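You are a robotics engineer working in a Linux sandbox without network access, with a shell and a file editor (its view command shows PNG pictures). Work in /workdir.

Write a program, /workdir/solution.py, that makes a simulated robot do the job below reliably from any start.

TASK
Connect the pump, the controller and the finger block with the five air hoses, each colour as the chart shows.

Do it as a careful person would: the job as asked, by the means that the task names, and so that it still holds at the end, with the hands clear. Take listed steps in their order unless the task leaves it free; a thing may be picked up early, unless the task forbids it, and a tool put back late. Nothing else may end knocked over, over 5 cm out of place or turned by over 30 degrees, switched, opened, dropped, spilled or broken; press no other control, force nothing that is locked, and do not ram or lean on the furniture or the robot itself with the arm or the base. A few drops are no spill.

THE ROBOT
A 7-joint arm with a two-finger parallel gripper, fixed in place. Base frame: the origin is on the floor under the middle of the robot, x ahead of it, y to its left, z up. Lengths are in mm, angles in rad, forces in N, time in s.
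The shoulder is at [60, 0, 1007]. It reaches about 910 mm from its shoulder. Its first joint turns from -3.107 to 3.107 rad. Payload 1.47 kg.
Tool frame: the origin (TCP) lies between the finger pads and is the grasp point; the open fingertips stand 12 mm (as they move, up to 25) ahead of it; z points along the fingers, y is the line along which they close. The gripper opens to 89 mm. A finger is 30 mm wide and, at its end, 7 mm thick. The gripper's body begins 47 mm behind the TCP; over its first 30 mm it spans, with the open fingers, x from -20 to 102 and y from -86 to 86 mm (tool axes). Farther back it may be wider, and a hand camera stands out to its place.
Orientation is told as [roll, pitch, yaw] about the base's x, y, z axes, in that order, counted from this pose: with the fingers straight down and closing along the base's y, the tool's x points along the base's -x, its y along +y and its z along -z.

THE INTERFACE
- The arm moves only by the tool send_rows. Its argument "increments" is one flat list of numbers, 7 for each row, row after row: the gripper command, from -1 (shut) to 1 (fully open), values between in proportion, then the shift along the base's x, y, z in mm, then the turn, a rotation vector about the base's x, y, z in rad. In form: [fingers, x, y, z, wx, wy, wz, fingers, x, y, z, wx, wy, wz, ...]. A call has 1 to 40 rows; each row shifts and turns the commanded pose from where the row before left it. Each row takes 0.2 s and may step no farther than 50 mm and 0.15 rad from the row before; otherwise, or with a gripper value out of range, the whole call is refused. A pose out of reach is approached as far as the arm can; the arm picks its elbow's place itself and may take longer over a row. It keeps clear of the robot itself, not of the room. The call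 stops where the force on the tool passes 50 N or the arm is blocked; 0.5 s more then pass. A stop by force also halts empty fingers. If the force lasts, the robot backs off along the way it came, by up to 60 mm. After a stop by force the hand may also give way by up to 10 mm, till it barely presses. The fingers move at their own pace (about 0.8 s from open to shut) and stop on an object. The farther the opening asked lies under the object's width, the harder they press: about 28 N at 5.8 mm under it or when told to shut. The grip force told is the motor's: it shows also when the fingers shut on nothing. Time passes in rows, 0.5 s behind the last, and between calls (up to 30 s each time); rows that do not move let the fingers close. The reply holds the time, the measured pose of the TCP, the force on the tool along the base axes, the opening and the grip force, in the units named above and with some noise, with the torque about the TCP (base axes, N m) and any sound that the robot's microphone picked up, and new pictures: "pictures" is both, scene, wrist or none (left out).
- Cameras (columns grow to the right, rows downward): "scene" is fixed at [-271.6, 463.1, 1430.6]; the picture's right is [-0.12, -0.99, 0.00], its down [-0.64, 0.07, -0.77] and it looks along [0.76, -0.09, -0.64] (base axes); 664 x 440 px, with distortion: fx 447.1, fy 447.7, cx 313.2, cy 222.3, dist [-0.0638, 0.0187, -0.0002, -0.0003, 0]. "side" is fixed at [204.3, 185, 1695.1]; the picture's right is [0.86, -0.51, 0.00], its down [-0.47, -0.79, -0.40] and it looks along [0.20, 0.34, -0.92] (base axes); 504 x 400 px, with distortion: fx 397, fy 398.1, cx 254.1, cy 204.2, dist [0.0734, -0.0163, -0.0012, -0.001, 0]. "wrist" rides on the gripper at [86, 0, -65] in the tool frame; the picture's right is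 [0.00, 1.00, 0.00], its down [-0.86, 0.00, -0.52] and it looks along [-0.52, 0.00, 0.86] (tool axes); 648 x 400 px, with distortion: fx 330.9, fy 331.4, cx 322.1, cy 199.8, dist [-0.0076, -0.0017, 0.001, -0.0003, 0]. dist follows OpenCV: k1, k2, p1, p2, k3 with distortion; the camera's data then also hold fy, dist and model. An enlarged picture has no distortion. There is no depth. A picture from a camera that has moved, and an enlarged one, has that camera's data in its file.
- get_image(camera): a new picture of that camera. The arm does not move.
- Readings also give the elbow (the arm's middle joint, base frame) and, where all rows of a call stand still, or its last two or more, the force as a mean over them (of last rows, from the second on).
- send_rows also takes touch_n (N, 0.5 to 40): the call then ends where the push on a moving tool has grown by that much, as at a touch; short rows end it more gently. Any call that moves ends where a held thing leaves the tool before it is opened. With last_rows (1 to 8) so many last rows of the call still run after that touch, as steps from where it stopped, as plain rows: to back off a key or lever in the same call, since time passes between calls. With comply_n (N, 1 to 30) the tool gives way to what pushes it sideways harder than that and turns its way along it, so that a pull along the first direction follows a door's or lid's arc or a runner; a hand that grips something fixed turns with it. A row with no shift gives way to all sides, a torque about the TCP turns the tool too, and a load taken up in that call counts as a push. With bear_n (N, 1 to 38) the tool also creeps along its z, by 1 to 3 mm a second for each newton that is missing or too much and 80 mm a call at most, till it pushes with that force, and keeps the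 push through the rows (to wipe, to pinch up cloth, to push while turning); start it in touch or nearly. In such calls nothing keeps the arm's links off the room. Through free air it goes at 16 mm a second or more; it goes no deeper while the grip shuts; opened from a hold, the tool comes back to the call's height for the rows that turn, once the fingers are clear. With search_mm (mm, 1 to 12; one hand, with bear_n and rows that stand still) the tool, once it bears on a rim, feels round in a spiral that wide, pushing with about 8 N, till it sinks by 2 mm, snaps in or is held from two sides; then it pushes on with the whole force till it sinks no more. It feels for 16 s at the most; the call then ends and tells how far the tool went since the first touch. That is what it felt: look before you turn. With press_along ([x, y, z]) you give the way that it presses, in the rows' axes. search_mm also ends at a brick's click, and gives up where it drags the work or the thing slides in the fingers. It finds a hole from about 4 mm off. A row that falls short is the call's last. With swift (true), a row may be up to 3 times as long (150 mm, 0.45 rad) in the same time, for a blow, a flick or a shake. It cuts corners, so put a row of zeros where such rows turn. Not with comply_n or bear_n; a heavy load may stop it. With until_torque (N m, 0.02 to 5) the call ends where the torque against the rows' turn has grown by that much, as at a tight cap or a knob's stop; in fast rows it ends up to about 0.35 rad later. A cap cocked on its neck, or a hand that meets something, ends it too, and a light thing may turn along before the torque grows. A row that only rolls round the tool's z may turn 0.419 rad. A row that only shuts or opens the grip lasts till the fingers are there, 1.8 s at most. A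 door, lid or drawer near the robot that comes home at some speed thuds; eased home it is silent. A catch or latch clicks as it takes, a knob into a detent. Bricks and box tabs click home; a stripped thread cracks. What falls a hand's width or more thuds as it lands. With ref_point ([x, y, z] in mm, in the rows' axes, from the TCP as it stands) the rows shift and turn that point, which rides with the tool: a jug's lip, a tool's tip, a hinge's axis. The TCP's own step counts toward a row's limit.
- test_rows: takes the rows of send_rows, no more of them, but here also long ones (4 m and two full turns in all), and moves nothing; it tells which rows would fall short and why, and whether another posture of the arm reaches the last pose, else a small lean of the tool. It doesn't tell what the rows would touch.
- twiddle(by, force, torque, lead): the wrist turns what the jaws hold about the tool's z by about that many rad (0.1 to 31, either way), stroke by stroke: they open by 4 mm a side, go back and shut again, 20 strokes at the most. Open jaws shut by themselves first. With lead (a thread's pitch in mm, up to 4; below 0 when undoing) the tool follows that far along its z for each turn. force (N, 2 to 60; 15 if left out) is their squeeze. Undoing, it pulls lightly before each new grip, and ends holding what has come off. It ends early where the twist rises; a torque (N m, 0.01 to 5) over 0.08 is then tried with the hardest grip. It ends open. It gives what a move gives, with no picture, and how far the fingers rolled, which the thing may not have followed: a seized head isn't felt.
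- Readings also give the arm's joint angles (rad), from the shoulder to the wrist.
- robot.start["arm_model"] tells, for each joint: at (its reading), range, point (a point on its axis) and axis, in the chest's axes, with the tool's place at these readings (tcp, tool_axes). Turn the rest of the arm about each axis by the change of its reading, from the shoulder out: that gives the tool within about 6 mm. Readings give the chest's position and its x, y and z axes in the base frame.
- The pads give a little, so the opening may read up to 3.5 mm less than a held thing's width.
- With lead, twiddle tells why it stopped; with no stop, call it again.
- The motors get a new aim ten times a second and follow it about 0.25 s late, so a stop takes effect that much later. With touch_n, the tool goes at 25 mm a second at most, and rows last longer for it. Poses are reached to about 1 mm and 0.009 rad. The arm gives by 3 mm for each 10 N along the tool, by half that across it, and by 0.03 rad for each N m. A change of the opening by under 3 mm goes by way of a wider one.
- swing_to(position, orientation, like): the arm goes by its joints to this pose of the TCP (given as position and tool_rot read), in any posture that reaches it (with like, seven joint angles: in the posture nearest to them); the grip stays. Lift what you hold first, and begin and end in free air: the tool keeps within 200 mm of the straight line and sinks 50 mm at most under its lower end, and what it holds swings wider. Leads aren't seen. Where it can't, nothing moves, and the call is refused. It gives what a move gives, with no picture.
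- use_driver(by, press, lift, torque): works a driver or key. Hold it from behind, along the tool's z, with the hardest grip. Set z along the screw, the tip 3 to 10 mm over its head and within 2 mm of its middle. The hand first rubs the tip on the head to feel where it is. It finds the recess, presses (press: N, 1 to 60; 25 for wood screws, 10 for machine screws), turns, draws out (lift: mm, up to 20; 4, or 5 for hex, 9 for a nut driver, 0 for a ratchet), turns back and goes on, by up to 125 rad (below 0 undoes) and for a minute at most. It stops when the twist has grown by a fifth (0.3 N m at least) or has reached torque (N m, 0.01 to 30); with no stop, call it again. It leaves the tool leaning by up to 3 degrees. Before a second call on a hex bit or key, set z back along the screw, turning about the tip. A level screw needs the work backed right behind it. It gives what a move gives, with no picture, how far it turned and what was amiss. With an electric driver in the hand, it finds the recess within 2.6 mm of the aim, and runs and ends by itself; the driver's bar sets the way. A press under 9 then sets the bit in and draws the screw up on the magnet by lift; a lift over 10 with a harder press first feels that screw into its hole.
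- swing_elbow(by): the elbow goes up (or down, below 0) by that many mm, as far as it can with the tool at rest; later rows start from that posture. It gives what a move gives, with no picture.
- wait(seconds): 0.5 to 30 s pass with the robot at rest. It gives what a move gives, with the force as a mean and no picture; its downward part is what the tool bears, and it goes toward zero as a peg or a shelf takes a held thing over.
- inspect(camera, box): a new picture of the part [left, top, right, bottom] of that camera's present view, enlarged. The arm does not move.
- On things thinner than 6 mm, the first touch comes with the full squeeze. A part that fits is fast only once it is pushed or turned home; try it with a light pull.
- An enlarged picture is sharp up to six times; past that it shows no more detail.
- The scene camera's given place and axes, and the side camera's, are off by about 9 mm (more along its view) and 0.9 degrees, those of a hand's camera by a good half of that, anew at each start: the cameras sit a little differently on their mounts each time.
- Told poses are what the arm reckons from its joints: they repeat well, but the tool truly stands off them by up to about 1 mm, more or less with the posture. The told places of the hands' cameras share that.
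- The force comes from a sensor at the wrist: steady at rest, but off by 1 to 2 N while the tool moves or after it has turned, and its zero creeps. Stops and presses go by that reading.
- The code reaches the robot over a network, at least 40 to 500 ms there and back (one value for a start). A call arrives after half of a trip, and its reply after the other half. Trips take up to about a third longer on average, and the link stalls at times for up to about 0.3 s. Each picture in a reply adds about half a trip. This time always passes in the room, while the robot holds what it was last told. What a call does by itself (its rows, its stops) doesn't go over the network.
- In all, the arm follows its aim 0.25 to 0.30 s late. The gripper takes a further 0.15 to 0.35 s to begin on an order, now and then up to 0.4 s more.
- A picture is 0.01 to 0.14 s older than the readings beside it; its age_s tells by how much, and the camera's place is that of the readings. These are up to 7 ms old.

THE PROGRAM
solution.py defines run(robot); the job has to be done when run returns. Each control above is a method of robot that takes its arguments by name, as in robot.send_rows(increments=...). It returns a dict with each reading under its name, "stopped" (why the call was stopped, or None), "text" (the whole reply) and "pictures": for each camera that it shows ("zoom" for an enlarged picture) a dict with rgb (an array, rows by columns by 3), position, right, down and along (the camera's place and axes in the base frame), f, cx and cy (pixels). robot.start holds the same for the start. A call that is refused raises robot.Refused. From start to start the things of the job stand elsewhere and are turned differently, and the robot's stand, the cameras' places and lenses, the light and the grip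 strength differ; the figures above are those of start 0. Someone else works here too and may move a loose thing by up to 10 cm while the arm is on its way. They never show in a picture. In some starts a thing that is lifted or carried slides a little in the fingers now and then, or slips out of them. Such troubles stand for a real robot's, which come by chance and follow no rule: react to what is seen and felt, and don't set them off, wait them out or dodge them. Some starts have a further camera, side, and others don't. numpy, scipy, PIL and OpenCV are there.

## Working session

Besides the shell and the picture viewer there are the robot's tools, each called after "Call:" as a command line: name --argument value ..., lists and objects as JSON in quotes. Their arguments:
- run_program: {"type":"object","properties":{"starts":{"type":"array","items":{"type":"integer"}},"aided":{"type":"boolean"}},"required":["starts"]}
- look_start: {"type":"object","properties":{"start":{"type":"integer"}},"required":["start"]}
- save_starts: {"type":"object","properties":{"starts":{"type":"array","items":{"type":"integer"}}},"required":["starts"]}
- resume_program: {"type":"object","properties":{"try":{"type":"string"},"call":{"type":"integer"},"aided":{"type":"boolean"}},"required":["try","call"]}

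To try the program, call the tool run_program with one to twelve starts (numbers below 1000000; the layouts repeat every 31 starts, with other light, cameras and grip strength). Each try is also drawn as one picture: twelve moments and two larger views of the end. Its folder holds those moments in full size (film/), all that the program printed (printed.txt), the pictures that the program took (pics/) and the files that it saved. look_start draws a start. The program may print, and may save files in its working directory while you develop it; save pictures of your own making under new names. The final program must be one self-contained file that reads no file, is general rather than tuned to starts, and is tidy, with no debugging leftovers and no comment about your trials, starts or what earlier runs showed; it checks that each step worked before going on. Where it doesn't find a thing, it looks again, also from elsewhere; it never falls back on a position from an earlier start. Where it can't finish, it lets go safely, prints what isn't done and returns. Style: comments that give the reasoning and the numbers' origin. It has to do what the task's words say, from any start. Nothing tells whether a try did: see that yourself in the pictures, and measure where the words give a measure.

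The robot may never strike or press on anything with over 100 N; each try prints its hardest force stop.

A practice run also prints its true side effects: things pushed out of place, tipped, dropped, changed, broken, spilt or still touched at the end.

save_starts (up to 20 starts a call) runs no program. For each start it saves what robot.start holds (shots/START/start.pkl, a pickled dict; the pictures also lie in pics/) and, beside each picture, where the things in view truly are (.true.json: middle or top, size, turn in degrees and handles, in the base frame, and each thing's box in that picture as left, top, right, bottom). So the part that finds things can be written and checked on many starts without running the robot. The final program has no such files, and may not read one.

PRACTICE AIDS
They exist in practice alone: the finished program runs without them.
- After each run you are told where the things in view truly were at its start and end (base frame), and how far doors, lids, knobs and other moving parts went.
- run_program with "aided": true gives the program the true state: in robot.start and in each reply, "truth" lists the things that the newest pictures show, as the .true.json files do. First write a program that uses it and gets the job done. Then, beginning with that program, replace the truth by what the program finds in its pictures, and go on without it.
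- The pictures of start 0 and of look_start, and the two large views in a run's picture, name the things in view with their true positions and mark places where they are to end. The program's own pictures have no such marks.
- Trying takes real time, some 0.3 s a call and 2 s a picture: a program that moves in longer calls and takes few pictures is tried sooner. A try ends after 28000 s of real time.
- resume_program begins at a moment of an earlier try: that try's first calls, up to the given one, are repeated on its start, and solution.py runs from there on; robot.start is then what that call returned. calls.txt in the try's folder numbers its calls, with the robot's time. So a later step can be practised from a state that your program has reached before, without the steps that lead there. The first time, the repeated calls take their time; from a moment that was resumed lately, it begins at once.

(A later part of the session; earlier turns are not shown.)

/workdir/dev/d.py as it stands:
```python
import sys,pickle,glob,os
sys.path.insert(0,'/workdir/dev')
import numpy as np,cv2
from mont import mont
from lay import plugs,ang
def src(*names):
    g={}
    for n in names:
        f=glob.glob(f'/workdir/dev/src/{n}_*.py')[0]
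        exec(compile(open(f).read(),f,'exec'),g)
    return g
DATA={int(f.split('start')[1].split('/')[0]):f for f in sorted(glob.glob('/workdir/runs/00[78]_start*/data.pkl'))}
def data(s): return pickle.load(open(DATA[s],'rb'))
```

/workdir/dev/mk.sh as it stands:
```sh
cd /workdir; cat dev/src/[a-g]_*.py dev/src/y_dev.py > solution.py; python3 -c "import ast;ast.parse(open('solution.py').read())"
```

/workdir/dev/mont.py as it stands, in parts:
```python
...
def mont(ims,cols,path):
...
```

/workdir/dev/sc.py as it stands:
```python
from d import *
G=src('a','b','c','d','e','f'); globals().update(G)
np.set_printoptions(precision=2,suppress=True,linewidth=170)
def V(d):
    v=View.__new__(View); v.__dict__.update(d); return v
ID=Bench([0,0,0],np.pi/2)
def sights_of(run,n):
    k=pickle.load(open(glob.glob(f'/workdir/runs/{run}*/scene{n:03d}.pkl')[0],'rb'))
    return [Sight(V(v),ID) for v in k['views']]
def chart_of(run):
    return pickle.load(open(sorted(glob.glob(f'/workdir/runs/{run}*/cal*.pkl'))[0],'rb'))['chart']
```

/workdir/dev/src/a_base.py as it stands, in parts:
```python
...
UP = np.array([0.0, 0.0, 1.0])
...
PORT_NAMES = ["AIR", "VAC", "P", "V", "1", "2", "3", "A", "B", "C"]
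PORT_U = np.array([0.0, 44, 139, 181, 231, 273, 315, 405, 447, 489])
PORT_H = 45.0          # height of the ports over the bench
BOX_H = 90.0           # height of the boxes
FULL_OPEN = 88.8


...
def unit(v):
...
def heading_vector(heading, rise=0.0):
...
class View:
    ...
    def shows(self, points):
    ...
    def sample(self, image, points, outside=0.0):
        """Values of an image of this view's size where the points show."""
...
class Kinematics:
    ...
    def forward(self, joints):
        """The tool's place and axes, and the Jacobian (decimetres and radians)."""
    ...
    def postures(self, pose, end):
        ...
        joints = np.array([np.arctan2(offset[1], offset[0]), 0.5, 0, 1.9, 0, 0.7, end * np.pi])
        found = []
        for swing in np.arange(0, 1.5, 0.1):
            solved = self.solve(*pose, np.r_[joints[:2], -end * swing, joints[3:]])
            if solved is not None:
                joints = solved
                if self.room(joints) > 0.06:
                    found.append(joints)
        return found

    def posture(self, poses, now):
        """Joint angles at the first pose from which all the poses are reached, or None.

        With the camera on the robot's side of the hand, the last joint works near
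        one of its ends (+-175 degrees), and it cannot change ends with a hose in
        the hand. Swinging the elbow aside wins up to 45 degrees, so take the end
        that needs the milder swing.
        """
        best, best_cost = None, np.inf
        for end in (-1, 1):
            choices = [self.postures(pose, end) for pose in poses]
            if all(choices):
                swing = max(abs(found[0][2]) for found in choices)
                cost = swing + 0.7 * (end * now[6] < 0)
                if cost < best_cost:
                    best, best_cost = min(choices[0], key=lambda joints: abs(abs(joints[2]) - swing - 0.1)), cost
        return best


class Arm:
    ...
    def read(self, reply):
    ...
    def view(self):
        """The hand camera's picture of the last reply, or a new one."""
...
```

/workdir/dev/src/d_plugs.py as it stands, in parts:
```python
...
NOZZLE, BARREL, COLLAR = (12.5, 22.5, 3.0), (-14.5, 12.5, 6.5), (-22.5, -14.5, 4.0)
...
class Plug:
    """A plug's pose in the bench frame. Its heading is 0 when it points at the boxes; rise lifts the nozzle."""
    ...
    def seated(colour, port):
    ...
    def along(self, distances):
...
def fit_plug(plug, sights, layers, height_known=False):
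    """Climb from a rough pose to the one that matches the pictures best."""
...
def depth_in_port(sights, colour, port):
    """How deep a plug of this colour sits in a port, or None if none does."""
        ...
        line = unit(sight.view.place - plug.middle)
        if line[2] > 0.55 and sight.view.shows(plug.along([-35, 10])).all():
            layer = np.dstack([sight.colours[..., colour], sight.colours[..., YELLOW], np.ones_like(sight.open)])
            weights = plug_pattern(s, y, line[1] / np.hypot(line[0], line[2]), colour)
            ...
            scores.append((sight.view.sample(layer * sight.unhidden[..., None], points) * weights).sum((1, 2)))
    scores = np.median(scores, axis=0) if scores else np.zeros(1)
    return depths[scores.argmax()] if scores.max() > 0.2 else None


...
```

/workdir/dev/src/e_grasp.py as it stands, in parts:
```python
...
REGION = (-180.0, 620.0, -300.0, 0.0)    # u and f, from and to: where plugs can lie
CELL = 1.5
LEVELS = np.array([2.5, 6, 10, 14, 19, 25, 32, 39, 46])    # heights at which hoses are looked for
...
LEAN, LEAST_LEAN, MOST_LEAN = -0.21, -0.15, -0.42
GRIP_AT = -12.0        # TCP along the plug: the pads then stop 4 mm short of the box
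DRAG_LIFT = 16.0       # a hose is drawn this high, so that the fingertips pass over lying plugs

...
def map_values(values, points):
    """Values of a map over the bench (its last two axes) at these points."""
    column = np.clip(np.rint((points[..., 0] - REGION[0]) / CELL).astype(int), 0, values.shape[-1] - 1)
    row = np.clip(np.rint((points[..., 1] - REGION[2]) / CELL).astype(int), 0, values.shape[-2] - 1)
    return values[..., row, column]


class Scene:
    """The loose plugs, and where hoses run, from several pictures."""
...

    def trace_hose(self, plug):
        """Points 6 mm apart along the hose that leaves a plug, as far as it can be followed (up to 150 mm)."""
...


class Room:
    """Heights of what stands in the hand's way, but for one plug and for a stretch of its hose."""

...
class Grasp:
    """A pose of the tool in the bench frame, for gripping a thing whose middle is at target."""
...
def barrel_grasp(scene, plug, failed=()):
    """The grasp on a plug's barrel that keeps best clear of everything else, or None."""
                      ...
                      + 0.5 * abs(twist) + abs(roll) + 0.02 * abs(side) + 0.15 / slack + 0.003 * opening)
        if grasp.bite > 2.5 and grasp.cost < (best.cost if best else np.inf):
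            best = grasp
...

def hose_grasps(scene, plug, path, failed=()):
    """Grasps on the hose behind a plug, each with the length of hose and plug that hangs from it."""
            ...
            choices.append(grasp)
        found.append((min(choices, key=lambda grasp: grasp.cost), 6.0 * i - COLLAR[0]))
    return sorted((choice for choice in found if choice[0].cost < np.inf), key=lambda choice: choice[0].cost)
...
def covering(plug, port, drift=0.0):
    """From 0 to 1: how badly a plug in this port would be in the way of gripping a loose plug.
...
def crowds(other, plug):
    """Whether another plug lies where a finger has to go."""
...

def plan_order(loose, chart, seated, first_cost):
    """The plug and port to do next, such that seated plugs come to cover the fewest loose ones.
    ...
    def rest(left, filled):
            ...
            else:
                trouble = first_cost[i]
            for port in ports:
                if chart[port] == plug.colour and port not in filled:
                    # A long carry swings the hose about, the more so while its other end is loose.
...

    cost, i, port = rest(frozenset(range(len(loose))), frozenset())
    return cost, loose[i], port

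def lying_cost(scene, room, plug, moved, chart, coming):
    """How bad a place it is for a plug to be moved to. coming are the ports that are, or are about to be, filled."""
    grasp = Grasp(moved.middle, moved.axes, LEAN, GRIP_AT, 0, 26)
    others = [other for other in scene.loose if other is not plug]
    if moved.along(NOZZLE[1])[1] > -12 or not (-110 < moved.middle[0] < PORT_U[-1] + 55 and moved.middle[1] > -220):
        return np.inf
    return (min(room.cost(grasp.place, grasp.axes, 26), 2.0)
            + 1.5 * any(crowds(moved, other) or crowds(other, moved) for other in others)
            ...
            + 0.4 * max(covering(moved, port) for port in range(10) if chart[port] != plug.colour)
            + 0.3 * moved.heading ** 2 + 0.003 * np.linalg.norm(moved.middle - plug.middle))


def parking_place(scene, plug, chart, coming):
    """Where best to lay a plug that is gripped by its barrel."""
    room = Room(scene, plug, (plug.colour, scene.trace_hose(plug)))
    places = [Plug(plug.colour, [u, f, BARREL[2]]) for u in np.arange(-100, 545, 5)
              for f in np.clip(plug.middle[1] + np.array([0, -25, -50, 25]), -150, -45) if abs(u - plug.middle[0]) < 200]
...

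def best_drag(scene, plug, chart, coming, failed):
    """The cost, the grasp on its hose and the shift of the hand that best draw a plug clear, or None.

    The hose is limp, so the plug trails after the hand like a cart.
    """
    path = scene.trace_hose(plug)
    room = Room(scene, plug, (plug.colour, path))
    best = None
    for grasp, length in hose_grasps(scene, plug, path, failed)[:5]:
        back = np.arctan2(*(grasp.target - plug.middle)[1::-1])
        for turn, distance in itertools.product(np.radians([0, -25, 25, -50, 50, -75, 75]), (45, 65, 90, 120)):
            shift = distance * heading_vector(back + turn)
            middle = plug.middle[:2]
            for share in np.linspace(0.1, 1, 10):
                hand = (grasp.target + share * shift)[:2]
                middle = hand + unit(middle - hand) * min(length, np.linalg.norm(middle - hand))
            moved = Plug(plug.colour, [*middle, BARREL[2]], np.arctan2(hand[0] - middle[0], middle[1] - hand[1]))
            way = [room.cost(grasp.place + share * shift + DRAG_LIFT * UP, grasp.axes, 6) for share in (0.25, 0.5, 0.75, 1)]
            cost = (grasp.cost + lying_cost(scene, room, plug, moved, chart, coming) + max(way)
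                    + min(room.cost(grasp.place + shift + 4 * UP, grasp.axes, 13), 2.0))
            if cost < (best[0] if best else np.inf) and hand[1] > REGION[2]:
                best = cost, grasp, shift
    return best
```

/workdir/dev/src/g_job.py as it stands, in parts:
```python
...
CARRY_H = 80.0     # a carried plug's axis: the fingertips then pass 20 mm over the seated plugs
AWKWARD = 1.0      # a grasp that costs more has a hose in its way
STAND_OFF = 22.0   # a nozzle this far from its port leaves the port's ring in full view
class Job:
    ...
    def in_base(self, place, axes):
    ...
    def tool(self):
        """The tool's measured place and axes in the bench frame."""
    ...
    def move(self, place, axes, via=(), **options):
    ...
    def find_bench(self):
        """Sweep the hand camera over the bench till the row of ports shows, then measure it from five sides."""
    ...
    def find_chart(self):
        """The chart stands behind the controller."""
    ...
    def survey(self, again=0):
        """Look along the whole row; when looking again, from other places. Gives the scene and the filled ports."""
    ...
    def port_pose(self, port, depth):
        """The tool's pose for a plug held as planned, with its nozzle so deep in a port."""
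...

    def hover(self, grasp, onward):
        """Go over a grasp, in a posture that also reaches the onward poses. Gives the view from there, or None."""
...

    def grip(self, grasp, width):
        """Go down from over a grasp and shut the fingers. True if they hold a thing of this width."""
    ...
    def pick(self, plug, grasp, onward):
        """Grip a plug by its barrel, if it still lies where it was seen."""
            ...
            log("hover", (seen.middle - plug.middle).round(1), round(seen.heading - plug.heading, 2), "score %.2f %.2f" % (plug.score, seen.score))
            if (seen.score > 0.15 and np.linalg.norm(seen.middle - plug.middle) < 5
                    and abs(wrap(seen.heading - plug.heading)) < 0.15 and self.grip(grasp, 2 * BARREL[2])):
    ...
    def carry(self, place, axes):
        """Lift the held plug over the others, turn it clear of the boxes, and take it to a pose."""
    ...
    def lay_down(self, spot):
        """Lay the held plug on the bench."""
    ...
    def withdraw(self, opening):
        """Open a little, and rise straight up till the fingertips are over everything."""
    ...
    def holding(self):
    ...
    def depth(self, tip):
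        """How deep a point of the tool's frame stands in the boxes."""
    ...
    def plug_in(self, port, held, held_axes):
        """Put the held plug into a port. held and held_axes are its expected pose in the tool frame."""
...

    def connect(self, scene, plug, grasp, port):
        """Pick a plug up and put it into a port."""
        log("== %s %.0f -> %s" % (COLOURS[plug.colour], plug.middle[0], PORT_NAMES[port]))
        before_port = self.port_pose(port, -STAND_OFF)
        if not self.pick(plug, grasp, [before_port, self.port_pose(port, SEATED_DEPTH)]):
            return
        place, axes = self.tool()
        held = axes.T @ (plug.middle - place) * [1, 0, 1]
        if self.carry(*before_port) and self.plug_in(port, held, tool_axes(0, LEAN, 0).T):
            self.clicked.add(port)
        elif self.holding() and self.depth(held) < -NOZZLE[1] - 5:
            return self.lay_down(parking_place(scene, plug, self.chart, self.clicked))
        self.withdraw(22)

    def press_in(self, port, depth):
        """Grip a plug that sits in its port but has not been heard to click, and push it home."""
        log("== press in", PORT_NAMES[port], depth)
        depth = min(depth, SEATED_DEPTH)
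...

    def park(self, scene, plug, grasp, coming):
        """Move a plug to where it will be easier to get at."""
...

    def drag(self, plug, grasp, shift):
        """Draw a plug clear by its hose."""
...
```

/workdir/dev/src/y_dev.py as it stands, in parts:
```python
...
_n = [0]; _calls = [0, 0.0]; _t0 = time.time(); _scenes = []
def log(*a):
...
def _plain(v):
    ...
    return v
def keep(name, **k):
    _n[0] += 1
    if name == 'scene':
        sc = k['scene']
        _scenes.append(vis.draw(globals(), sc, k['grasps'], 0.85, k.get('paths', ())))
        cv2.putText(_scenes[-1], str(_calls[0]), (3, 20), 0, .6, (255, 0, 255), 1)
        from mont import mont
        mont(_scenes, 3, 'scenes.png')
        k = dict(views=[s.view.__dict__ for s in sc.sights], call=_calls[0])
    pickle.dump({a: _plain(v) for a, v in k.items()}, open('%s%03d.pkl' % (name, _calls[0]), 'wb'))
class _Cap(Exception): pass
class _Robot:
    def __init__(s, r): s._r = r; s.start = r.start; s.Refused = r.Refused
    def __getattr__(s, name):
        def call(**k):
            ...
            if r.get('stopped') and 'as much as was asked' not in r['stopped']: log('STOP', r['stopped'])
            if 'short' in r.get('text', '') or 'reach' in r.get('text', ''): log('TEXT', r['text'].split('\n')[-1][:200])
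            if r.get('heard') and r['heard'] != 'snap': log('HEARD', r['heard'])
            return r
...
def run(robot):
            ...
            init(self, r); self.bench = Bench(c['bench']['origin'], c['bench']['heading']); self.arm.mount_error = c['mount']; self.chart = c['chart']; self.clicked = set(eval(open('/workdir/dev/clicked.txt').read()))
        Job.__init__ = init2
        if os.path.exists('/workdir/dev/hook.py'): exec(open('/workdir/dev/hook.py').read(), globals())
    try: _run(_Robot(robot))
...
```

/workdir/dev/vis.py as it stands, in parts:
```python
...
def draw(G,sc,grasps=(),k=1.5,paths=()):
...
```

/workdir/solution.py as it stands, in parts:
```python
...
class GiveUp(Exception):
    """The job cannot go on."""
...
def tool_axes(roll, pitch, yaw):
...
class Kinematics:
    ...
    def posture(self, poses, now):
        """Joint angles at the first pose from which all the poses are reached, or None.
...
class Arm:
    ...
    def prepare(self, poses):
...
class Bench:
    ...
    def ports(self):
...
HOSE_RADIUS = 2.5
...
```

```bash
cd /workdir/dev/src; python - <<'EOF'
import re
def sub(f,a,b,n=1):
    s=open(f).read(); assert s.count(a)>=1,(f,a); open(f,'w').write(s.replace(a,b) if n==0 else s.replace(a,b,n))
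sub('a_base.py','''BOX_H = 90.0           # height of the boxes
''','''BOX_H = 90.0           # height of the boxes
BENCH_END = 550.0      # the bench ends just past the finger block
''')
# seated plugs: views in which the fingers hide the port tell nothing
sub('d_plugs.py','''        if line[2] > 0.55 and sight.view.shows(plug.along([-35, 10])).all():
''','''        if line[2] > 0.55 and sight.view.sample(sight.unhidden, plug.along(np.arange(-30, 6, 3))).mean() > 0.8:
''')
sub('d_plugs.py','''    scores = np.median(scores, axis=0) if scores else np.zeros(1)
    return depths[scores.argmax()] if scores.max() > 0.2 else None''','''    scores = np.median(scores, axis=0) if scores else np.zeros(1)
    return depths[scores.argmax()] if scores.max() > 0.05 else None    # an empty port scores about -0.8''')
s=open('d_plugs.py').read()
a=s.index("    found = []\n    while len(found) < count:")
s=s[:a]+'''    found = []

    def best_at(heights, layers):
        rough = []
        for height in heights:
            plan = sum(sight.view.sample(layer, np.dstack([u, f, np.full_like(u, height)]))
                       for sight, layer in zip(sights, layers))
            plan = cv2.copyMakeBorder(plan / np.maximum(plan[..., 2:], 1), *[half] * 4, cv2.BORDER_CONSTANT)
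            for heading, pattern in zip(headings, patterns):
                _, score, _, (column, row) = cv2.minMaxLoc(cv2.matchTemplate(plan, pattern, cv2.TM_CCORR))
                rough.append(Plug(colour, [u[row, column], f[row, column], height], heading, 0.0, score))
        tried = []
        for plug in sorted(rough, key=lambda plug: -plug.score):
            if len(tried) < 3 and all(np.linalg.norm(plug.along(15) - other.along(15)) > 14 for other in tried):
                tried.append(plug)
        return max((fit_plug(plug, sights, layers) for plug in tried), key=lambda plug: plug.score)

    while len(found) < count:
        layers = [sight.layers(colour, [*known, *found]) for sight in sights]
        best = best_at((7.0, 16.0), layers)    # on the bench, or on top of another plug
        if best.score < 0.2:
            best = best_at((26.0, 37.0, 48.0, 59.0), layers)    # caught on the hoses of seated plugs
        if best.score < 0.2:
            break
        found.append(best)
    return found
'''
open('d_plugs.py','w').write(s)

s=open('e_grasp.py').read()
a=s.index("    def trace_hose(self, plug):"); b=s.index("class Room:")
s=s[:a]+'''    def trace_hose(self, plug, length=150):
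        """Points 6 mm apart along the hose that leaves a plug, as far as it can be followed."""
        shown = gaussian_filter(self.hoses[plug.colour], (0, 0.8, 0.8))
        paths, gains = plug.along([[COLLAR[0]]]), np.ones((1, 1))
        headings, scores = np.array([plug.heading - np.pi / 2]), np.zeros(1)
        levels = np.abs(LEVELS - plug.middle[2]).argmin(keepdims=True)
        turns, climbs = (grid.ravel() for grid in np.meshgrid(np.linspace(-0.4, 0.4, 9), [-1, 0, 1]))
        for _ in range(length // 6):    # a beam search, which bridges the gaps where other hoses cross
            headings = np.add.outer(headings, turns).ravel()
            levels = np.clip(np.add.outer(levels, climbs).ravel(), 0, len(LEVELS) - 1)
            paths, gains = np.repeat(paths, len(turns), axis=0), np.repeat(gains, len(turns), axis=0)
            ends = np.c_[paths[:, -1, :2] + 6 * np.c_[np.cos(headings), np.sin(headings)], LEVELS[levels]]
            new = (np.linalg.norm((paths[:, :-2] - ends[:, None]) * [1, 1, 0.3], axis=2) > 6).all(1)
            gain = map_values(shown, ends)[levels, np.arange(len(ends))] * new
            scores = np.add.outer(scores, -2 * turns ** 2 - 0.15 * np.abs(climbs)).ravel() + gain - 0.03 * levels
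            order = np.argsort(-scores)
            _, firsts = np.unique(np.c_[ends[:, :2] // CELL, levels][order], axis=0, return_index=True)
            kept = order[np.sort(firsts)[:150]]
            paths, gains = np.concatenate([paths, ends[:, None]], axis=1)[kept], np.c_[gains, gain][kept]
            headings, levels, scores = headings[kept], levels[kept], scores[kept]
        return paths[0, :np.cumsum(gains[0] - 0.3).argmax() + 1]

    def lost_ends(self):
        """For each plug that does not show: a stand-in at the place to which its hose can be followed."""
        ends = []
        for plug in self.seated + self.loose:
            if sum(other.colour == plug.colour for other in self.seated + self.loose) == 1:
                path = self.trace_hose(plug, HOSE_LENGTH)
                path = path[:np.argmax(np.r_[path[:, 0], np.inf] > BENCH_END)]
                if len(path) > 12:
                    way = unit((path[-1] - path[-5]) * [1, 1, 0])
                    ends.append(Plug(plug.colour, path[-1] - COLLAR[0] * way, np.arctan2(-way[0], way[1])))
        return ends


'''+s[b:]
s=s.replace('''DRAG_LIFT = 16.0 ''','''HOSE_LENGTH = 660      # at the most
DRAG_LIFT = 16.0 ''')
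s=s.replace('''    """Values of a map over the bench (its last two axes) at these points."""
    column = np.clip(np.rint((points[..., 0] - REGION[0]) / CELL).astype(int), 0, values.shape[-1] - 1)
    row = np.clip(np.rint((points[..., 1] - REGION[2]) / CELL).astype(int), 0, values.shape[-2] - 1)
    return values[..., row, column]''','''    """Values of a map over the bench (its last two axes) at these points."""
    column = np.clip(np.rint((points[..., 0] - REGION[0]) / CELL).astype(int), 0, values.shape[-1] - 1)
    row = np.clip(np.rint((points[..., 1] - REGION[2]) / CELL).astype(int), 0, values.shape[-2] - 1)
    return values[..., row, column]''')
s=s.replace('''        if grasp.bite > 2.5 and grasp.cost''','''        if grasp.bite > 2.5 and grasp.cost''')
s=s.replace('''def plan_order(''','''def falling(plug, partner):
    """From 0 to 1: the risk that a plug slides off the bench while its hose's other end goes to a port.

    The hose is stiff enough to push it along its own axis, by up to 80 % of the other end's way forward.
    """
    pushed = 0.8 * max(-partner.middle[1], 0) * max(plug.axis[0], 0)
    return float(np.clip((plug.middle[0] + pushed - BENCH_END + 55) / 40, 0, 1))


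def plan_order(''')
s=s.replace('''                trouble = first_cost[i]
''','''                trouble = first_cost[i]
            trouble += sum(2 * falling(loose[j], plug) for j in partners[i] if j in left)
''')
s=s.replace('''    if moved.along(NOZZLE[1])[1] > -12 or not (-110 < moved.middle[0] < PORT_U[-1] + 55 and moved.middle[1] > -220):
        return np.inf
''','''    if moved.along(NOZZLE[1])[1] > -12 or not (-110 < moved.middle[0] < BENCH_END - 25 and moved.middle[1] > -230):
        return np.inf
''')
s=s.replace('''            + 0.3 * moved.heading ** 2 +''','''            + sum(falling(moved, other) for other in others if other.colour == plug.colour)
            + 0.3 * moved.heading ** 2 +''')
s=s.replace('''def parking_place(scene, plug, chart, coming):''','''def parking_place(scene, plug, chart, coming, heading=0.0):''')
s=s.replace("Plug(plug.colour, [u, f, BARREL[2]]) for u in np.arange(-100, 545, 5)","Plug(plug.colour, [u, f, BARREL[2]], heading) for u in np.arange(-100, BENCH_END - 25, 5)")
a=s.index("def best_drag(")
s=s[:a]+'''def best_drag(scene, plug, chart, coming, failed):
    """The cost, the grasp on its hose and the shift of the hand that best draw a plug clear, or None.

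    50 mm of hose are stiff enough to carry the plug along; on 150 mm it trails after the hand like a cart.
    """
    path = scene.trace_hose(plug)
    room = Room(scene, plug, (plug.colour, path))
    best = None
    for grasp, length in hose_grasps(scene, plug, path, failed)[:5]:
        back = np.arctan2(*(grasp.target - plug.middle)[1::-1])
        for turn, distance in itertools.product(np.radians(np.arange(-125, 126, 25)), (30, 45, 65, 90, 120)):
            shift = distance * heading_vector(back + turn)
            cart = plug.middle[:2]
            for share in np.linspace(0.1, 1, 10):
                hand = (grasp.target + share * shift)[:2]
                cart = hand + unit(cart - hand) * min(length, np.linalg.norm(cart - hand))
            limp = np.clip((length - 50) / 100, 0, 1)
            middle = limp * cart + (1 - limp) * (plug.middle + shift)[:2]
            moved = Plug(plug.colour, [*middle, BARREL[2]], np.arctan2(hand[0] - middle[0], middle[1] - hand[1]))
            cost = grasp.cost + lying_cost(scene, room, plug, moved, chart, coming)
            # The other end of the hose follows a move along it, so only a move across it parts the two.
            cost += 0.3 * abs(np.cos(turn)) * any(crowds(other, plug) and other.colour == plug.colour for other in scene.loose)
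            if cost < (best[0] if best else np.inf) and hand[1] > REGION[2]:
                cost += max(room.cost(grasp.place + share * shift + DRAG_LIFT * UP, grasp.axes, 6) for share in (0.25, 0.5, 0.75, 1))
                cost += min(room.cost(grasp.place + shift + 4 * UP, grasp.axes, 13), 2.0)
                if cost < (best[0] if best else np.inf):
                    best = cost, grasp, shift
    return best
'''
open('e_grasp.py','w').write(s)
EOF
cd ..; cat > t17.py <<'EOF'
from sc import *
import vis,time
ch=chart_of('010'); ims=[]
for n in (15,100,124,148,191,212):
    S=sights_of('010',n); t0=time.time()
    dp={p:depth_in_port(S,ch[p],p) for p in range(10)}; seated=[p for p in dp if dp[p] is not None]
    sc=Scene(S,ch,seated); t1=time.time()
    ends=sc.lost_ends(); t2=time.time()
    if n==15: ends=[p for p in sc.loose if p.colour==3]
    dr=[best_drag(sc,e,ch,seated,[]) for e in ends]
    print(n,{PORT_NAMES[p]:dp[p] for p in seated},len(sc.loose),[(p.middle,round(p.score,2)) for p in sc.loose if p.middle[2]>10],[(e.middle,round(e.heading,2)) for e in ends],[d and (round(d[0],2),d[1].target,d[2]) for d in dr],np.diff([t0,t1,t2,time.time()]))
    paths=[sc.trace_hose(p,660) for p in sc.seated[:]]+[d[1].target+np.linspace(0,1,30)[:,None]*d[2] for d in dr if d]
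    ims.append(vis.draw(G,sc,[d[1] for d in dr if d],1.15,paths))
mont(ims,2,'v/a.png')
EOF
python t17.py
```

```text
15 {} 10 [] [(array([ 426.53, -141.07,    6.5 ]), np.float64(-0.49)), (array([ 406.48, -134.49,    7.28]), np.float64(-0.71))] [(np.float64(0.4), array([ 396.52, -198.13,    2.5 ]), array([28.57, -9.15,  0.  ])), (np.float64(0.8), array([ 376.18, -169.71,    6.  ]), array([-40.55,  19.52,   0.  ]))] [5.84 0.   1.02]
100 {'P': np.float64(11.5), '2': np.float64(13.0), 'B': np.float64(13.0)} 6 [] [(array([ 569.83, -179.77,    2.5 ]), np.float64(-1.27))] [(np.float64(1.22), array([ 519.74, -195.5 ,    2.5 ]), array([-47.98, -43.86,   0.  ]))] [5.5  1.58 0.36]
124 {'P': np.float64(11.5), '2': np.float64(12.0), 'B': np.float64(11.5), 'C': np.float64(12.5)} 5 [] [(array([ 570.84, -179.07,    2.5 ]), np.float64(-1.27))] [(np.float64(4.11), array([ 532.2, -191.2,    2.5]), array([-118.95,   15.81,    0.  ]))] [5.64 1.43 0.36]
148 {'P': np.float64(12.0), '2': np.float64(12.5), 'A': np.float64(13.0), 'B': np.float64(13.0), 'C': np.float64(13.0)} 4 [] [(array([ 568.74, -179.58,    2.5 ]), np.float64(-1.29))] [(np.float64(4.14), array([ 529.81, -190.74,    2.5 ]), array([-44.45,   7.04,   0.  ]))] [4.49 1.37 0.32]
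191 {'P': np.float64(11.5), 'V': np.float64(10.0), '2': np.float64(12.5), '3': np.float64(12.5), 'A': np.float64(12.0), 'B': np.float64(12.5), 'C': np.float64(13.0)} 2 [] [(array([ 571.18, -180.3 ,    2.5 ]), np.float64(-1.32))] [(np.float64(4.21), array([ 532.02, -190.59,    2.5 ]), array([-53.07,  37.53,   0.  ]))] [3.2  1.56 0.58]
212 {'VAC': np.float64(10.5), 'P': np.float64(12.0), 'V': np.float64(10.5), '2': np.float64(12.5), '3': np.float64(13.0), 'A': np.float64(12.0), 'B': np.float64(12.0), 'C': np.float64(13.0)} 1 [] [(array([ 570.67, -181.2 ,    2.5 ]), np.float64(-1.34))] [(np.float64(4.24), array([ 531.23, -190.41,    2.5 ]), array([-52.,  39.,   0.]))] [2.5  1.45 0.27]
```

View /workdir/dev/v/a.png

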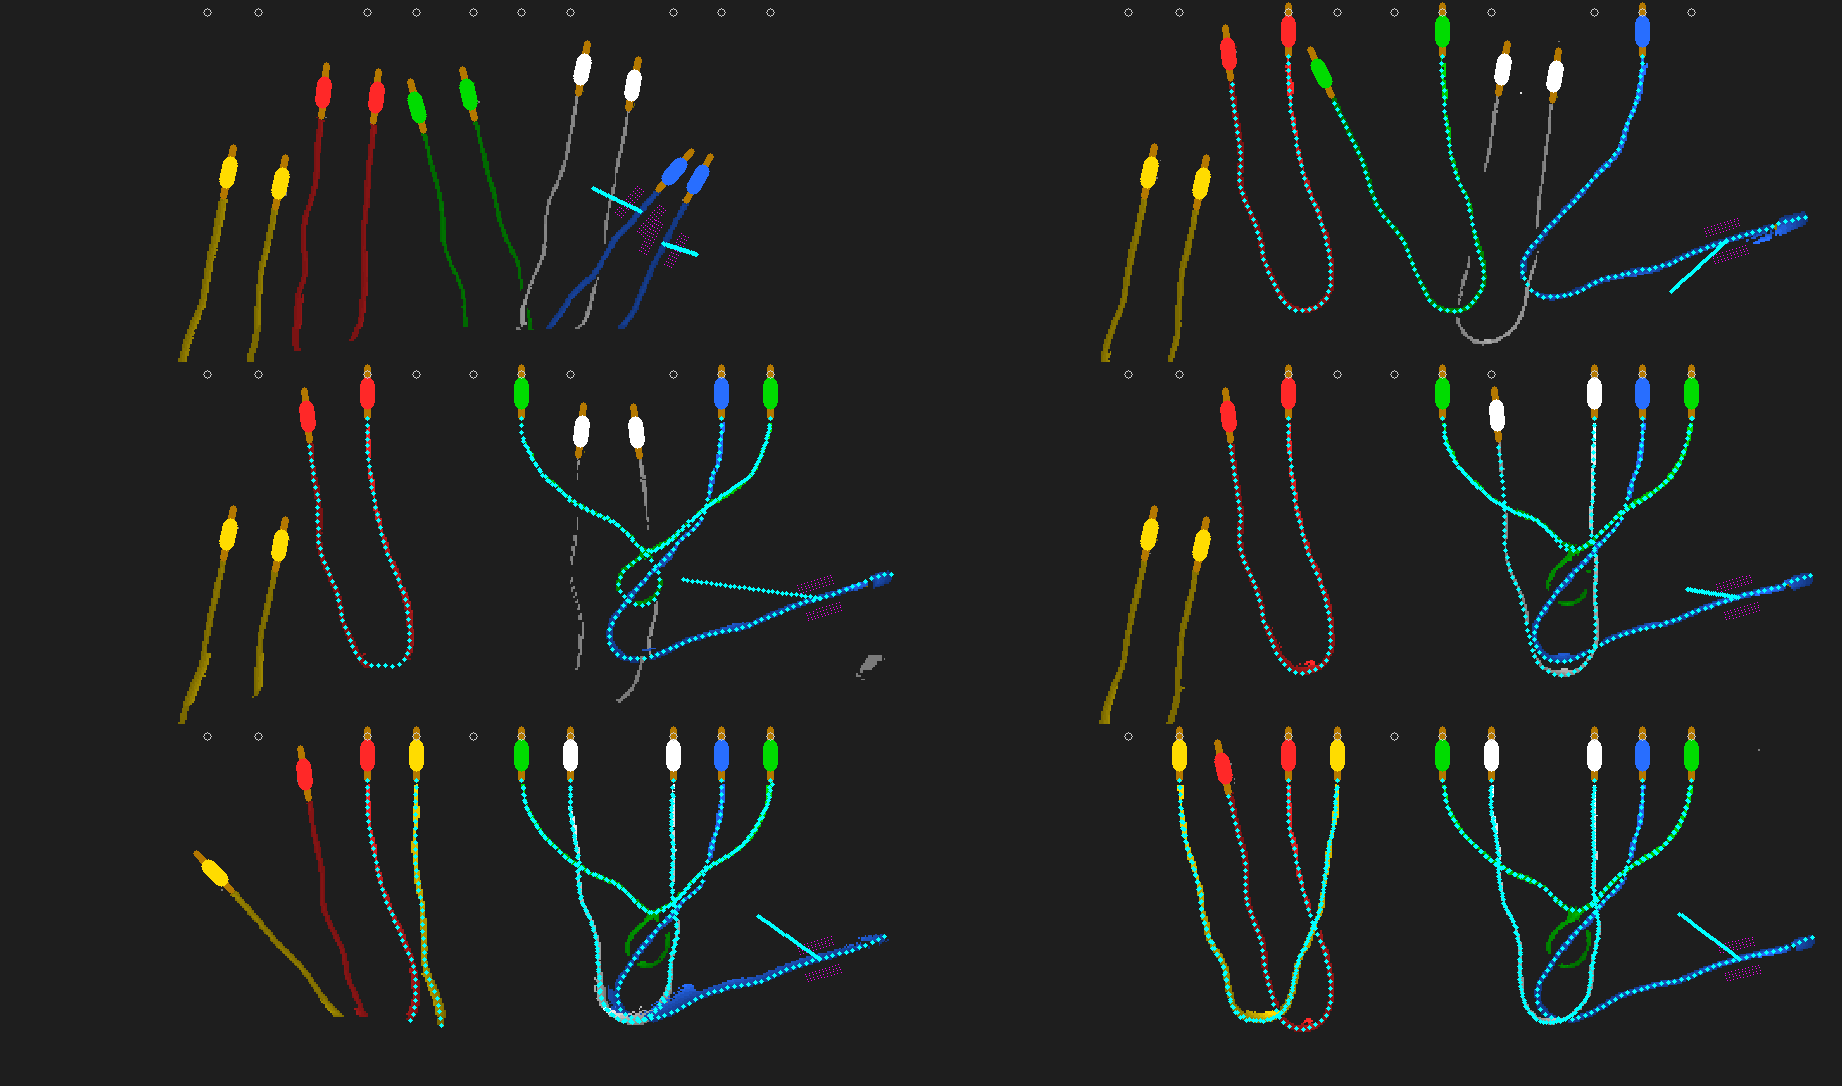

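```bash
cd /workdir/dev/src; python - <<'EOF'
def sub(f,a,b,n=1):
    s=open(f).read(); assert s.count(a)>=1,(f,a); open(f,'w').write(s.replace(a,b) if n==0 else s.replace(a,b,n))
f='e_grasp.py'
sub(f,"np.inf] > BENCH_END)]","np.inf] > BENCH_END + 20)]")
sub(f,'''        found.append((min(choices, key=lambda grasp: grasp.cost), 6.0 * i - COLLAR[0]))''','''        if middle[0] < BENCH_END - 15:
            found.append((min(choices, key=lambda grasp: grasp.cost), 6.0 * i - COLLAR[0]))''')
sub(f,'''    """How bad a place it is for a plug to be moved to. coming are the ports that are, or are about to be, filled."""''','''    """How bad a place it is for a plug to be moved to. coming are the ports that are about to be filled."""''')
sub(f,"min(room.cost(grasp.place, grasp.axes, 26), 2.0)","min(room.cost(grasp.place, grasp.axes, 26), 3.0)")
f='g_job.py'
s=open(f).read()
a=s.index("    def hover(self, grasp, onward):"); b=s.index("    def grip(self")
s=s[:a]+'''    def approach(self, grasp, onward):
        """Poses from high over a grasp on to the onward ones that one posture reaches, or None."""
        over = np.r_[grasp.place[:2], HOVER_H]
        # A change of posture swings the hand about, so it ends high up, turned whichever way is in reach there.
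        for axes in (grasp.axes, *(axes for _, axes in onward)):
            poses = [self.in_base(*pose) for pose in
                     ((over + 100 * UP, axes), (over, grasp.axes), (grasp.place, grasp.axes), *onward)]
            if self.arm.kinematics.posture(poses, self.arm.joints) is not None:
                return poses
        return None

    def hover(self, grasp, onward):
        """Go over a grasp, in a posture that also reaches the onward poses. Gives the view from there, or None."""
        over, poses = np.r_[grasp.place[:2], HOVER_H], self.approach(grasp, onward)
        if poses and self.arm.prepare(poses) and self.move(over, grasp.axes, via=[(over + 40 * UP, grasp.axes)],
                                                           opening=grasp.opening, rest=2, picture=True):
            return Sight(self.arm.view(), self.bench)
        log("no hover", poses is None)
        return None

'''+s[b:]
s=s.replace('''AWKWARD = 1.0 ''','''HOVER_H = 100.0    # the fingertips are then 25 mm over the seated plugs
AWKWARD = 1.0 ''')
s=s.replace("seen.score > 0.15 and np.linalg.norm(seen.middle - plug.middle) < 5","seen.score > 0 and np.linalg.norm(seen.middle - plug.middle) < 4")
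a=s.index("    def connect(self"); b=s.index("    def press_in(self")
s=s[:a]+'''    def connect(self, scene, plug, grasp, port):
        """Pick a plug up and put it into a port."""
        log("== %s %.0f -> %s" % (COLOURS[plug.colour], plug.middle[0], PORT_NAMES[port]))
        onward = [self.port_pose(port, -STAND_OFF), self.port_pose(port, SEATED_DEPTH)]
        if not self.approach(grasp, onward):    # turn it first, and grip it anew
            return self.park(scene, plug, grasp)
        if not self.pick(plug, grasp, onward):
            return
        place, axes = self.tool()
        held = axes.T @ (plug.middle - place) * [1, 0, 1]
        if self.carry(*onward[0]) and self.plug_in(port, held, tool_axes(0, LEAN, 0).T):
            self.clicked.add(port)
        elif self.holding() and self.depth(held) < -NOZZLE[1] - 5:
            return self.lay_down(parking_place(scene, plug, self.chart, (), near=self.tool()[0]))
        self.withdraw(22)

'''+s[b:]
a=s.index("    def park(self"); b=s.index("    def drag(self")
s=s[:a]+'''    def park(self, scene, plug, grasp, coming=()):
        """Move a plug to where it will be easier to get at, turned towards the boxes as far as the wrist allows."""
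        for heading in np.array([0, 0.4, 0.7]) * plug.heading:
            spot = parking_place(scene, plug, self.chart, coming, heading)
            pose = Grasp(spot.middle, spot.axes, LEAN, GRIP_AT, 0, 22)
            onward = [(pose.place, pose.axes), (np.r_[pose.place[:2], HOVER_H], pose.axes)]
            if self.approach(grasp, onward):
                break
        log("== park %s %.0f ->" % (COLOURS[plug.colour], plug.middle[0]), spot.middle.round(), round(heading, 2))
        if self.pick(plug, grasp, onward):
            self.lay_down(spot)

'''+s[b:]
a=s.index("    def drag(self")
s=s[:a]+'''    def drag(self, scene, plugs, coming=()):
        """Draw one of these plugs clear by its hose. False if none of their hoses can be got at."""
        drags = [(best_drag(scene, plug, self.chart, coming, self.failed), plug.colour) for plug in plugs]
        drags = [(*drag, colour) for drag, colour in drags if drag]
        if not drags:
            return False
        cost, grasp, shift, colour = min(drags, key=lambda drag: drag[0])
        log("== drag %s by" % COLOURS[colour], shift.round(), "at", grasp.target.round(), "cost %.2f" % cost)
        sight = self.hover(grasp, [(grasp.place + shift, grasp.axes)])
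        stretch = grasp.target + np.outer(np.linspace(-8, 8, 5), grasp.axes[:, 0] * [1, 1, 0])
        if sight and sight.view.sample(sight.colours, stretch)[:, colour].mean() > 0.3 and self.grip(grasp, 2 * HOSE_RADIUS):
            self.shift(DRAG_LIFT * UP, step=8)
            self.shift(shift, step=5, touch_n=6)
            self.shift((5 - DRAG_LIFT - grasp.tip_height) * UP, step=3, touch_n=3)
        else:
            self.failed.append(grasp)
        self.withdraw(13)
        return True

    def act(self, scene):
        """Do the one thing that brings the job on best."""
        grasps = {plug: barrel_grasp(scene, plug, self.failed) for plug in scene.loose}
        costs = {plug: grasp.cost if grasp else np.inf for plug, grasp in grasps.items()}
        log(" ".join("%s%.0f,%.0f,%.0f°%s:%.2f" % (COLOURS[p.colour][0], *p.middle[:2], np.degrees(p.heading), "^%.0f" % p.middle[2] if p.middle[2] > 9 else "", g) for p, g in costs.items()))
        keep("draw", scene=scene, grasps=list(grasps.values()))

        # Free the plugs that no other step would free, before more hoses come to lie over them.
        stuck = [plug for plug in scene.loose if costs[plug] > AWKWARD
                 and (costs[plug] == np.inf or any(covering(plug, port) > 0.3 for port in self.clicked))
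                 and not any(crowds(other, plug) and costs[other] <= AWKWARD for other in scene.loose)]
        if self.drag(scene, stuck):
            return
        plug, port = plan_order(scene.loose, self.chart, self.clicked, [min(cost, 5) for cost in costs.values()])
        if costs[plug] > AWKWARD and self.drag(scene, [plug]) or not grasps[plug]:
            return
        for other in scene.loose:
            if other is not plug and covering(other, port) > 0.6:
                if costs[other] <= AWKWARD:
                    return self.park(scene, other, grasps[other], [port])
                if not crowds(plug, other) and self.drag(scene, [other], [port]):
                    return
        self.connect(scene, plug, grasps[plug], port)

    def work(self):
        """Look, do one step, and look again, till all ten plugs have clicked and show in their ports."""
        self.find_bench()
        self.find_chart()
        keep("cal", bench=self.bench, mount=self.arm.mount_error, chart=self.chart)
        fruitless = 0    # looks since the last plug went in
        for _ in range(80):
            scene, depths = self.survey(fruitless)
            missing = 10 - len(scene.loose) - len(depths)
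            log("in ports", " ".join("%s:%.1f" % (PORT_NAMES[p], d) for p, d in depths.items()), "MISSING %d" % missing if missing else "")
            keep("scene", scene=scene, missing=missing)
            if not missing:
                self.clicked &= set(depths)
            done, unsure = len(self.clicked), [port for port in depths if port not in self.clicked]
            if unsure:
                self.press_in(unsure[0], depths[unsure[0]])
            elif len(depths) == 10:
                return
            elif not missing:
                self.act(scene)
            elif fruitless:    # a look from other places has not found it either
                unseen = {self.chart[port] for port in self.clicked - set(depths)}
                lost = [end for end in scene.lost_ends() if end.colour not in unseen]
                # What lies loose may be what hides it, so go on with that in between.
                if (fruitless % 2 == 0 or not self.drag(scene, lost)) and scene.loose:
                    self.act(scene)
            fruitless = 0 if len(self.clicked) > done else fruitless + 1
            if fruitless > 15:
                break
        raise GiveUp("no way was found to get the remaining plugs in")

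    def clear_hand(self):
        """Let go of whatever is held, and rise over the boxes."""
        if self.bench is not None:
            self.withdraw(max(self.arm.opening, 22))
            self.shift(max(220 - self.tool()[0][2], 0) * UP)


def run(robot):
    job = Job(robot)
    try:
        job.work()
        print("All ten plugs are in their ports.")
    except (GiveUp, robot.Refused) as reason:
        print("Not done: %s. Not connected:" % reason, *(PORT_NAMES[port] for port in range(10) if port not in job.clicked))
    job.clear_hand()
'''
open(f,'w').write(s)
f='e_grasp.py'
sub(f,'''    cost, i, port = rest(frozenset(range(len(loose))), frozenset())
    return cost, loose[i], port''','''    _, i, port = rest(frozenset(range(len(loose))), frozenset())
    return loose[i], port''')
s=open(f).read()
a=s.index("def parking_place("); b=s.index("def best_drag(")
s=s[:a]+'''def parking_place(scene, plug, chart, coming, heading=0.0, near=None):
    """Where best to lay a plug that is gripped by its barrel: near where it lay, or near another place."""
    room = Room(scene, plug, (plug.colour, scene.trace_hose(plug)))
    near = plug.middle if near is None else near
    places = [Plug(plug.colour, [u, f, BARREL[2]], heading) for u in np.arange(-100, BENCH_END - 25, 5)
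              for f in np.clip(near[1] + np.array([0, -25, -50, 25]), -170, -45) if abs(u - near[0]) < 200]
    return min(places, key=lambda moved: lying_cost(scene, room, plug, moved, chart, coming)
               + 0.003 * np.linalg.norm(moved.middle - near))


'''+s[b:]
s=s.replace(" + 0.3 * moved.heading ** 2 + 0.003 * np.linalg.norm(moved.middle - plug.middle))"," + 0.3 * moved.heading ** 2)")
s=s.replace("cost = grasp.cost + lying_cost(scene, room, plug, moved, chart, coming)\n","cost = grasp.cost + lying_cost(scene, room, plug, moved, chart, coming) + 0.003 * distance\n")
open(f,'w').write(s)
f='y_dev.py'
s=open(f).read()
a=s.index("def keep("); b=s.index("class _Cap")
s=s[:a]+'''def keep(name, **k):
    _n[0] += 1
    if name == 'draw' or name == 'scene' and k['missing']:
        sc = k['scene']
        _scenes.append(vis.draw(globals(), sc, k.get('grasps', ()), 0.85, k.get('paths', ())))
        cv2.putText(_scenes[-1], str(_calls[0]), (3, 20), 0, .6, (255, 0, 255), 1)
        from mont import mont
        mont(_scenes, 3, 'scenes.png')
    if name == 'draw': return
    if name == 'scene': k = dict(views=[s.view.__dict__ for s in k['scene'].sights], call=_calls[0])
    pickle.dump({a: _plain(v) for a, v in k.items()}, open('%s%03d.pkl' % (name, _calls[0]), 'wb'))
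'''+s[b:]
s=s.replace("        Job.__init__ = init2\n","        Job.__init__ = init2; Job.find_bench = Job.find_chart = lambda s: None\n")
s=s.replace("if 'short' in r.get('text', '') or 'reach' in r.get('text', ''): log('TEXT', r['text'].split('\\n')[-1][:200])","[log('TEXT', l[:200]) for l in r.get('text', '').split('\\n') if 'short' in l or 'reach' in l]")
open(f,'w').write(s)
EOF
grep -n "covering(moved" -B3 -A4 e_grasp.py; cd ..; echo 2200 > cap.txt; sh mk.sh; cat mk.sh; python -c "import ast;ast.parse(open('/workdir/solution.py').read())"; sed -n 186,194p ../runs/010_start58/calls.txt | cut -c1-200
```

```text
261-        return np.inf
262-    return (min(room.cost(grasp.place, grasp.axes, 26), 3.0)
263-            + 1.5 * any(crowds(moved, other) or crowds(other, moved) for other in others)
264:            + 3.0 * max((covering(moved, port) for port in coming), default=0)
265:            + 0.4 * max(covering(moved, port) for port in range(10) if chart[port] != plug.colour)
266-            + sum(falling(moved, other) for other in others if other.colour == plug.colour)
267-            + 0.3 * moved.heading ** 2)
268-
269-
cd /workdir; cat dev/src/[a-g]_*.py dev/src/y_dev.py > solution.py; python3 -c "import ast;ast.parse(open('solution.py').read())"
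186 483.2 s send_rows
187 485.2 s send_rows
188 487.1 s send_rows
189 489.1 s send_rows
190 491.7 s send_rows
191 493.9 s send_rows
192 504.0 s swing_to
193 505.8 s send_rows
194 509.4 s send_rows
```

```bash
cd /workdir/dev; echo runs/010_start58 > resume.txt; echo "[2,5,8]" > clicked.txt; ls hook.py stop 2>&1
```

```text
ls: cannot access 'hook.py': No such file or directory
ls: cannot access 'stop': No such file or directory
```

Call:
resume_program --try "010_start58" --call 94

```text
start 58: the program ran to its end; ended at 1220 s after 389 calls; force stops 0; side effects: none; picture: runs/011_start58/film.png
truly, at the start (base frame, mm): red air hose middle [326.0, 344.0, 743.0]; red hose plug middle [416.0, 447.0, 746.0], turned -51.0 degrees; red hose plug middle [445.0, 411.0, 746.0], turned -51.0 degrees; yellow air hose middle [208.0, 362.0, 743.0]; yellow hose plug middle [309.0, 456.0, 746.0], turned -57.0 degrees; yellow hose plug middle [334.0, 417.0, 746.0], turned -57.0 degrees; blue air hose middle [456.0, 143.0, 744.0]; blue hose plug middle [583.0, 181.0, 747.0], turned -86.0 degrees; blue hose plug middle [593.0, 162.0, 746.0], turned -73.0 degrees; green air hose middle [413.0, 253.0, 743.0]; green hose plug middle [464.0, 380.0, 746.0], turned -31.0 degrees; green hose plug middle [504.0, 356.0, 746.0], turned -31.0 degrees; white air hose middle [487.0, 207.0, 744.0]; white hose plug middle [590.0, 301.0, 746.0], turned -56.0 degrees; white hose plug middle [612.0, 260.0, 746.0], turned -56.0 degrees; finger core middle [81.0, 583.0, 767.0], turned -45.0 degrees
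truly, at the end (base frame, mm): red air hose middle [380.0, 360.0, 752.0]; red hose plug middle [430.0, 484.0, 747.0], turned -37.0 degrees; red hose plug middle [481.0, 457.0, 784.0], turned -45.0 degrees; yellow air hose middle [366.0, 337.0, 753.0]; yellow hose plug middle [314.0, 480.0, 747.0], turned -3.0 degrees; yellow hose plug middle [511.0, 427.0, 784.0], turned -45.0 degrees; blue air hose middle [546.0, 237.0, 765.0]; blue hose plug middle [699.0, 239.0, 785.0], turned -46.0 degrees; blue hose plug middle [546.0, 392.0, 785.0], turned -44.0 degrees; green air hose middle [576.0, 211.0, 767.0]; green hose plug middle [728.0, 210.0, 785.0], turned -46.0 degrees; green hose plug middle [576.0, 362.0, 785.0], turned -44.0 degrees; white air hose middle [511.0, 244.0, 752.0]; white hose plug middle [498.0, 416.0, 747.0], turned -9.0 degrees; white hose plug middle [669.0, 269.0, 785.0], turned -46.0 degrees; hose chart middle [732.0, 549.0, 956.0], turned -45.0 degrees
Not done: no way was found to get the remaining plugs in. Not connected: AIR VAC 3
```

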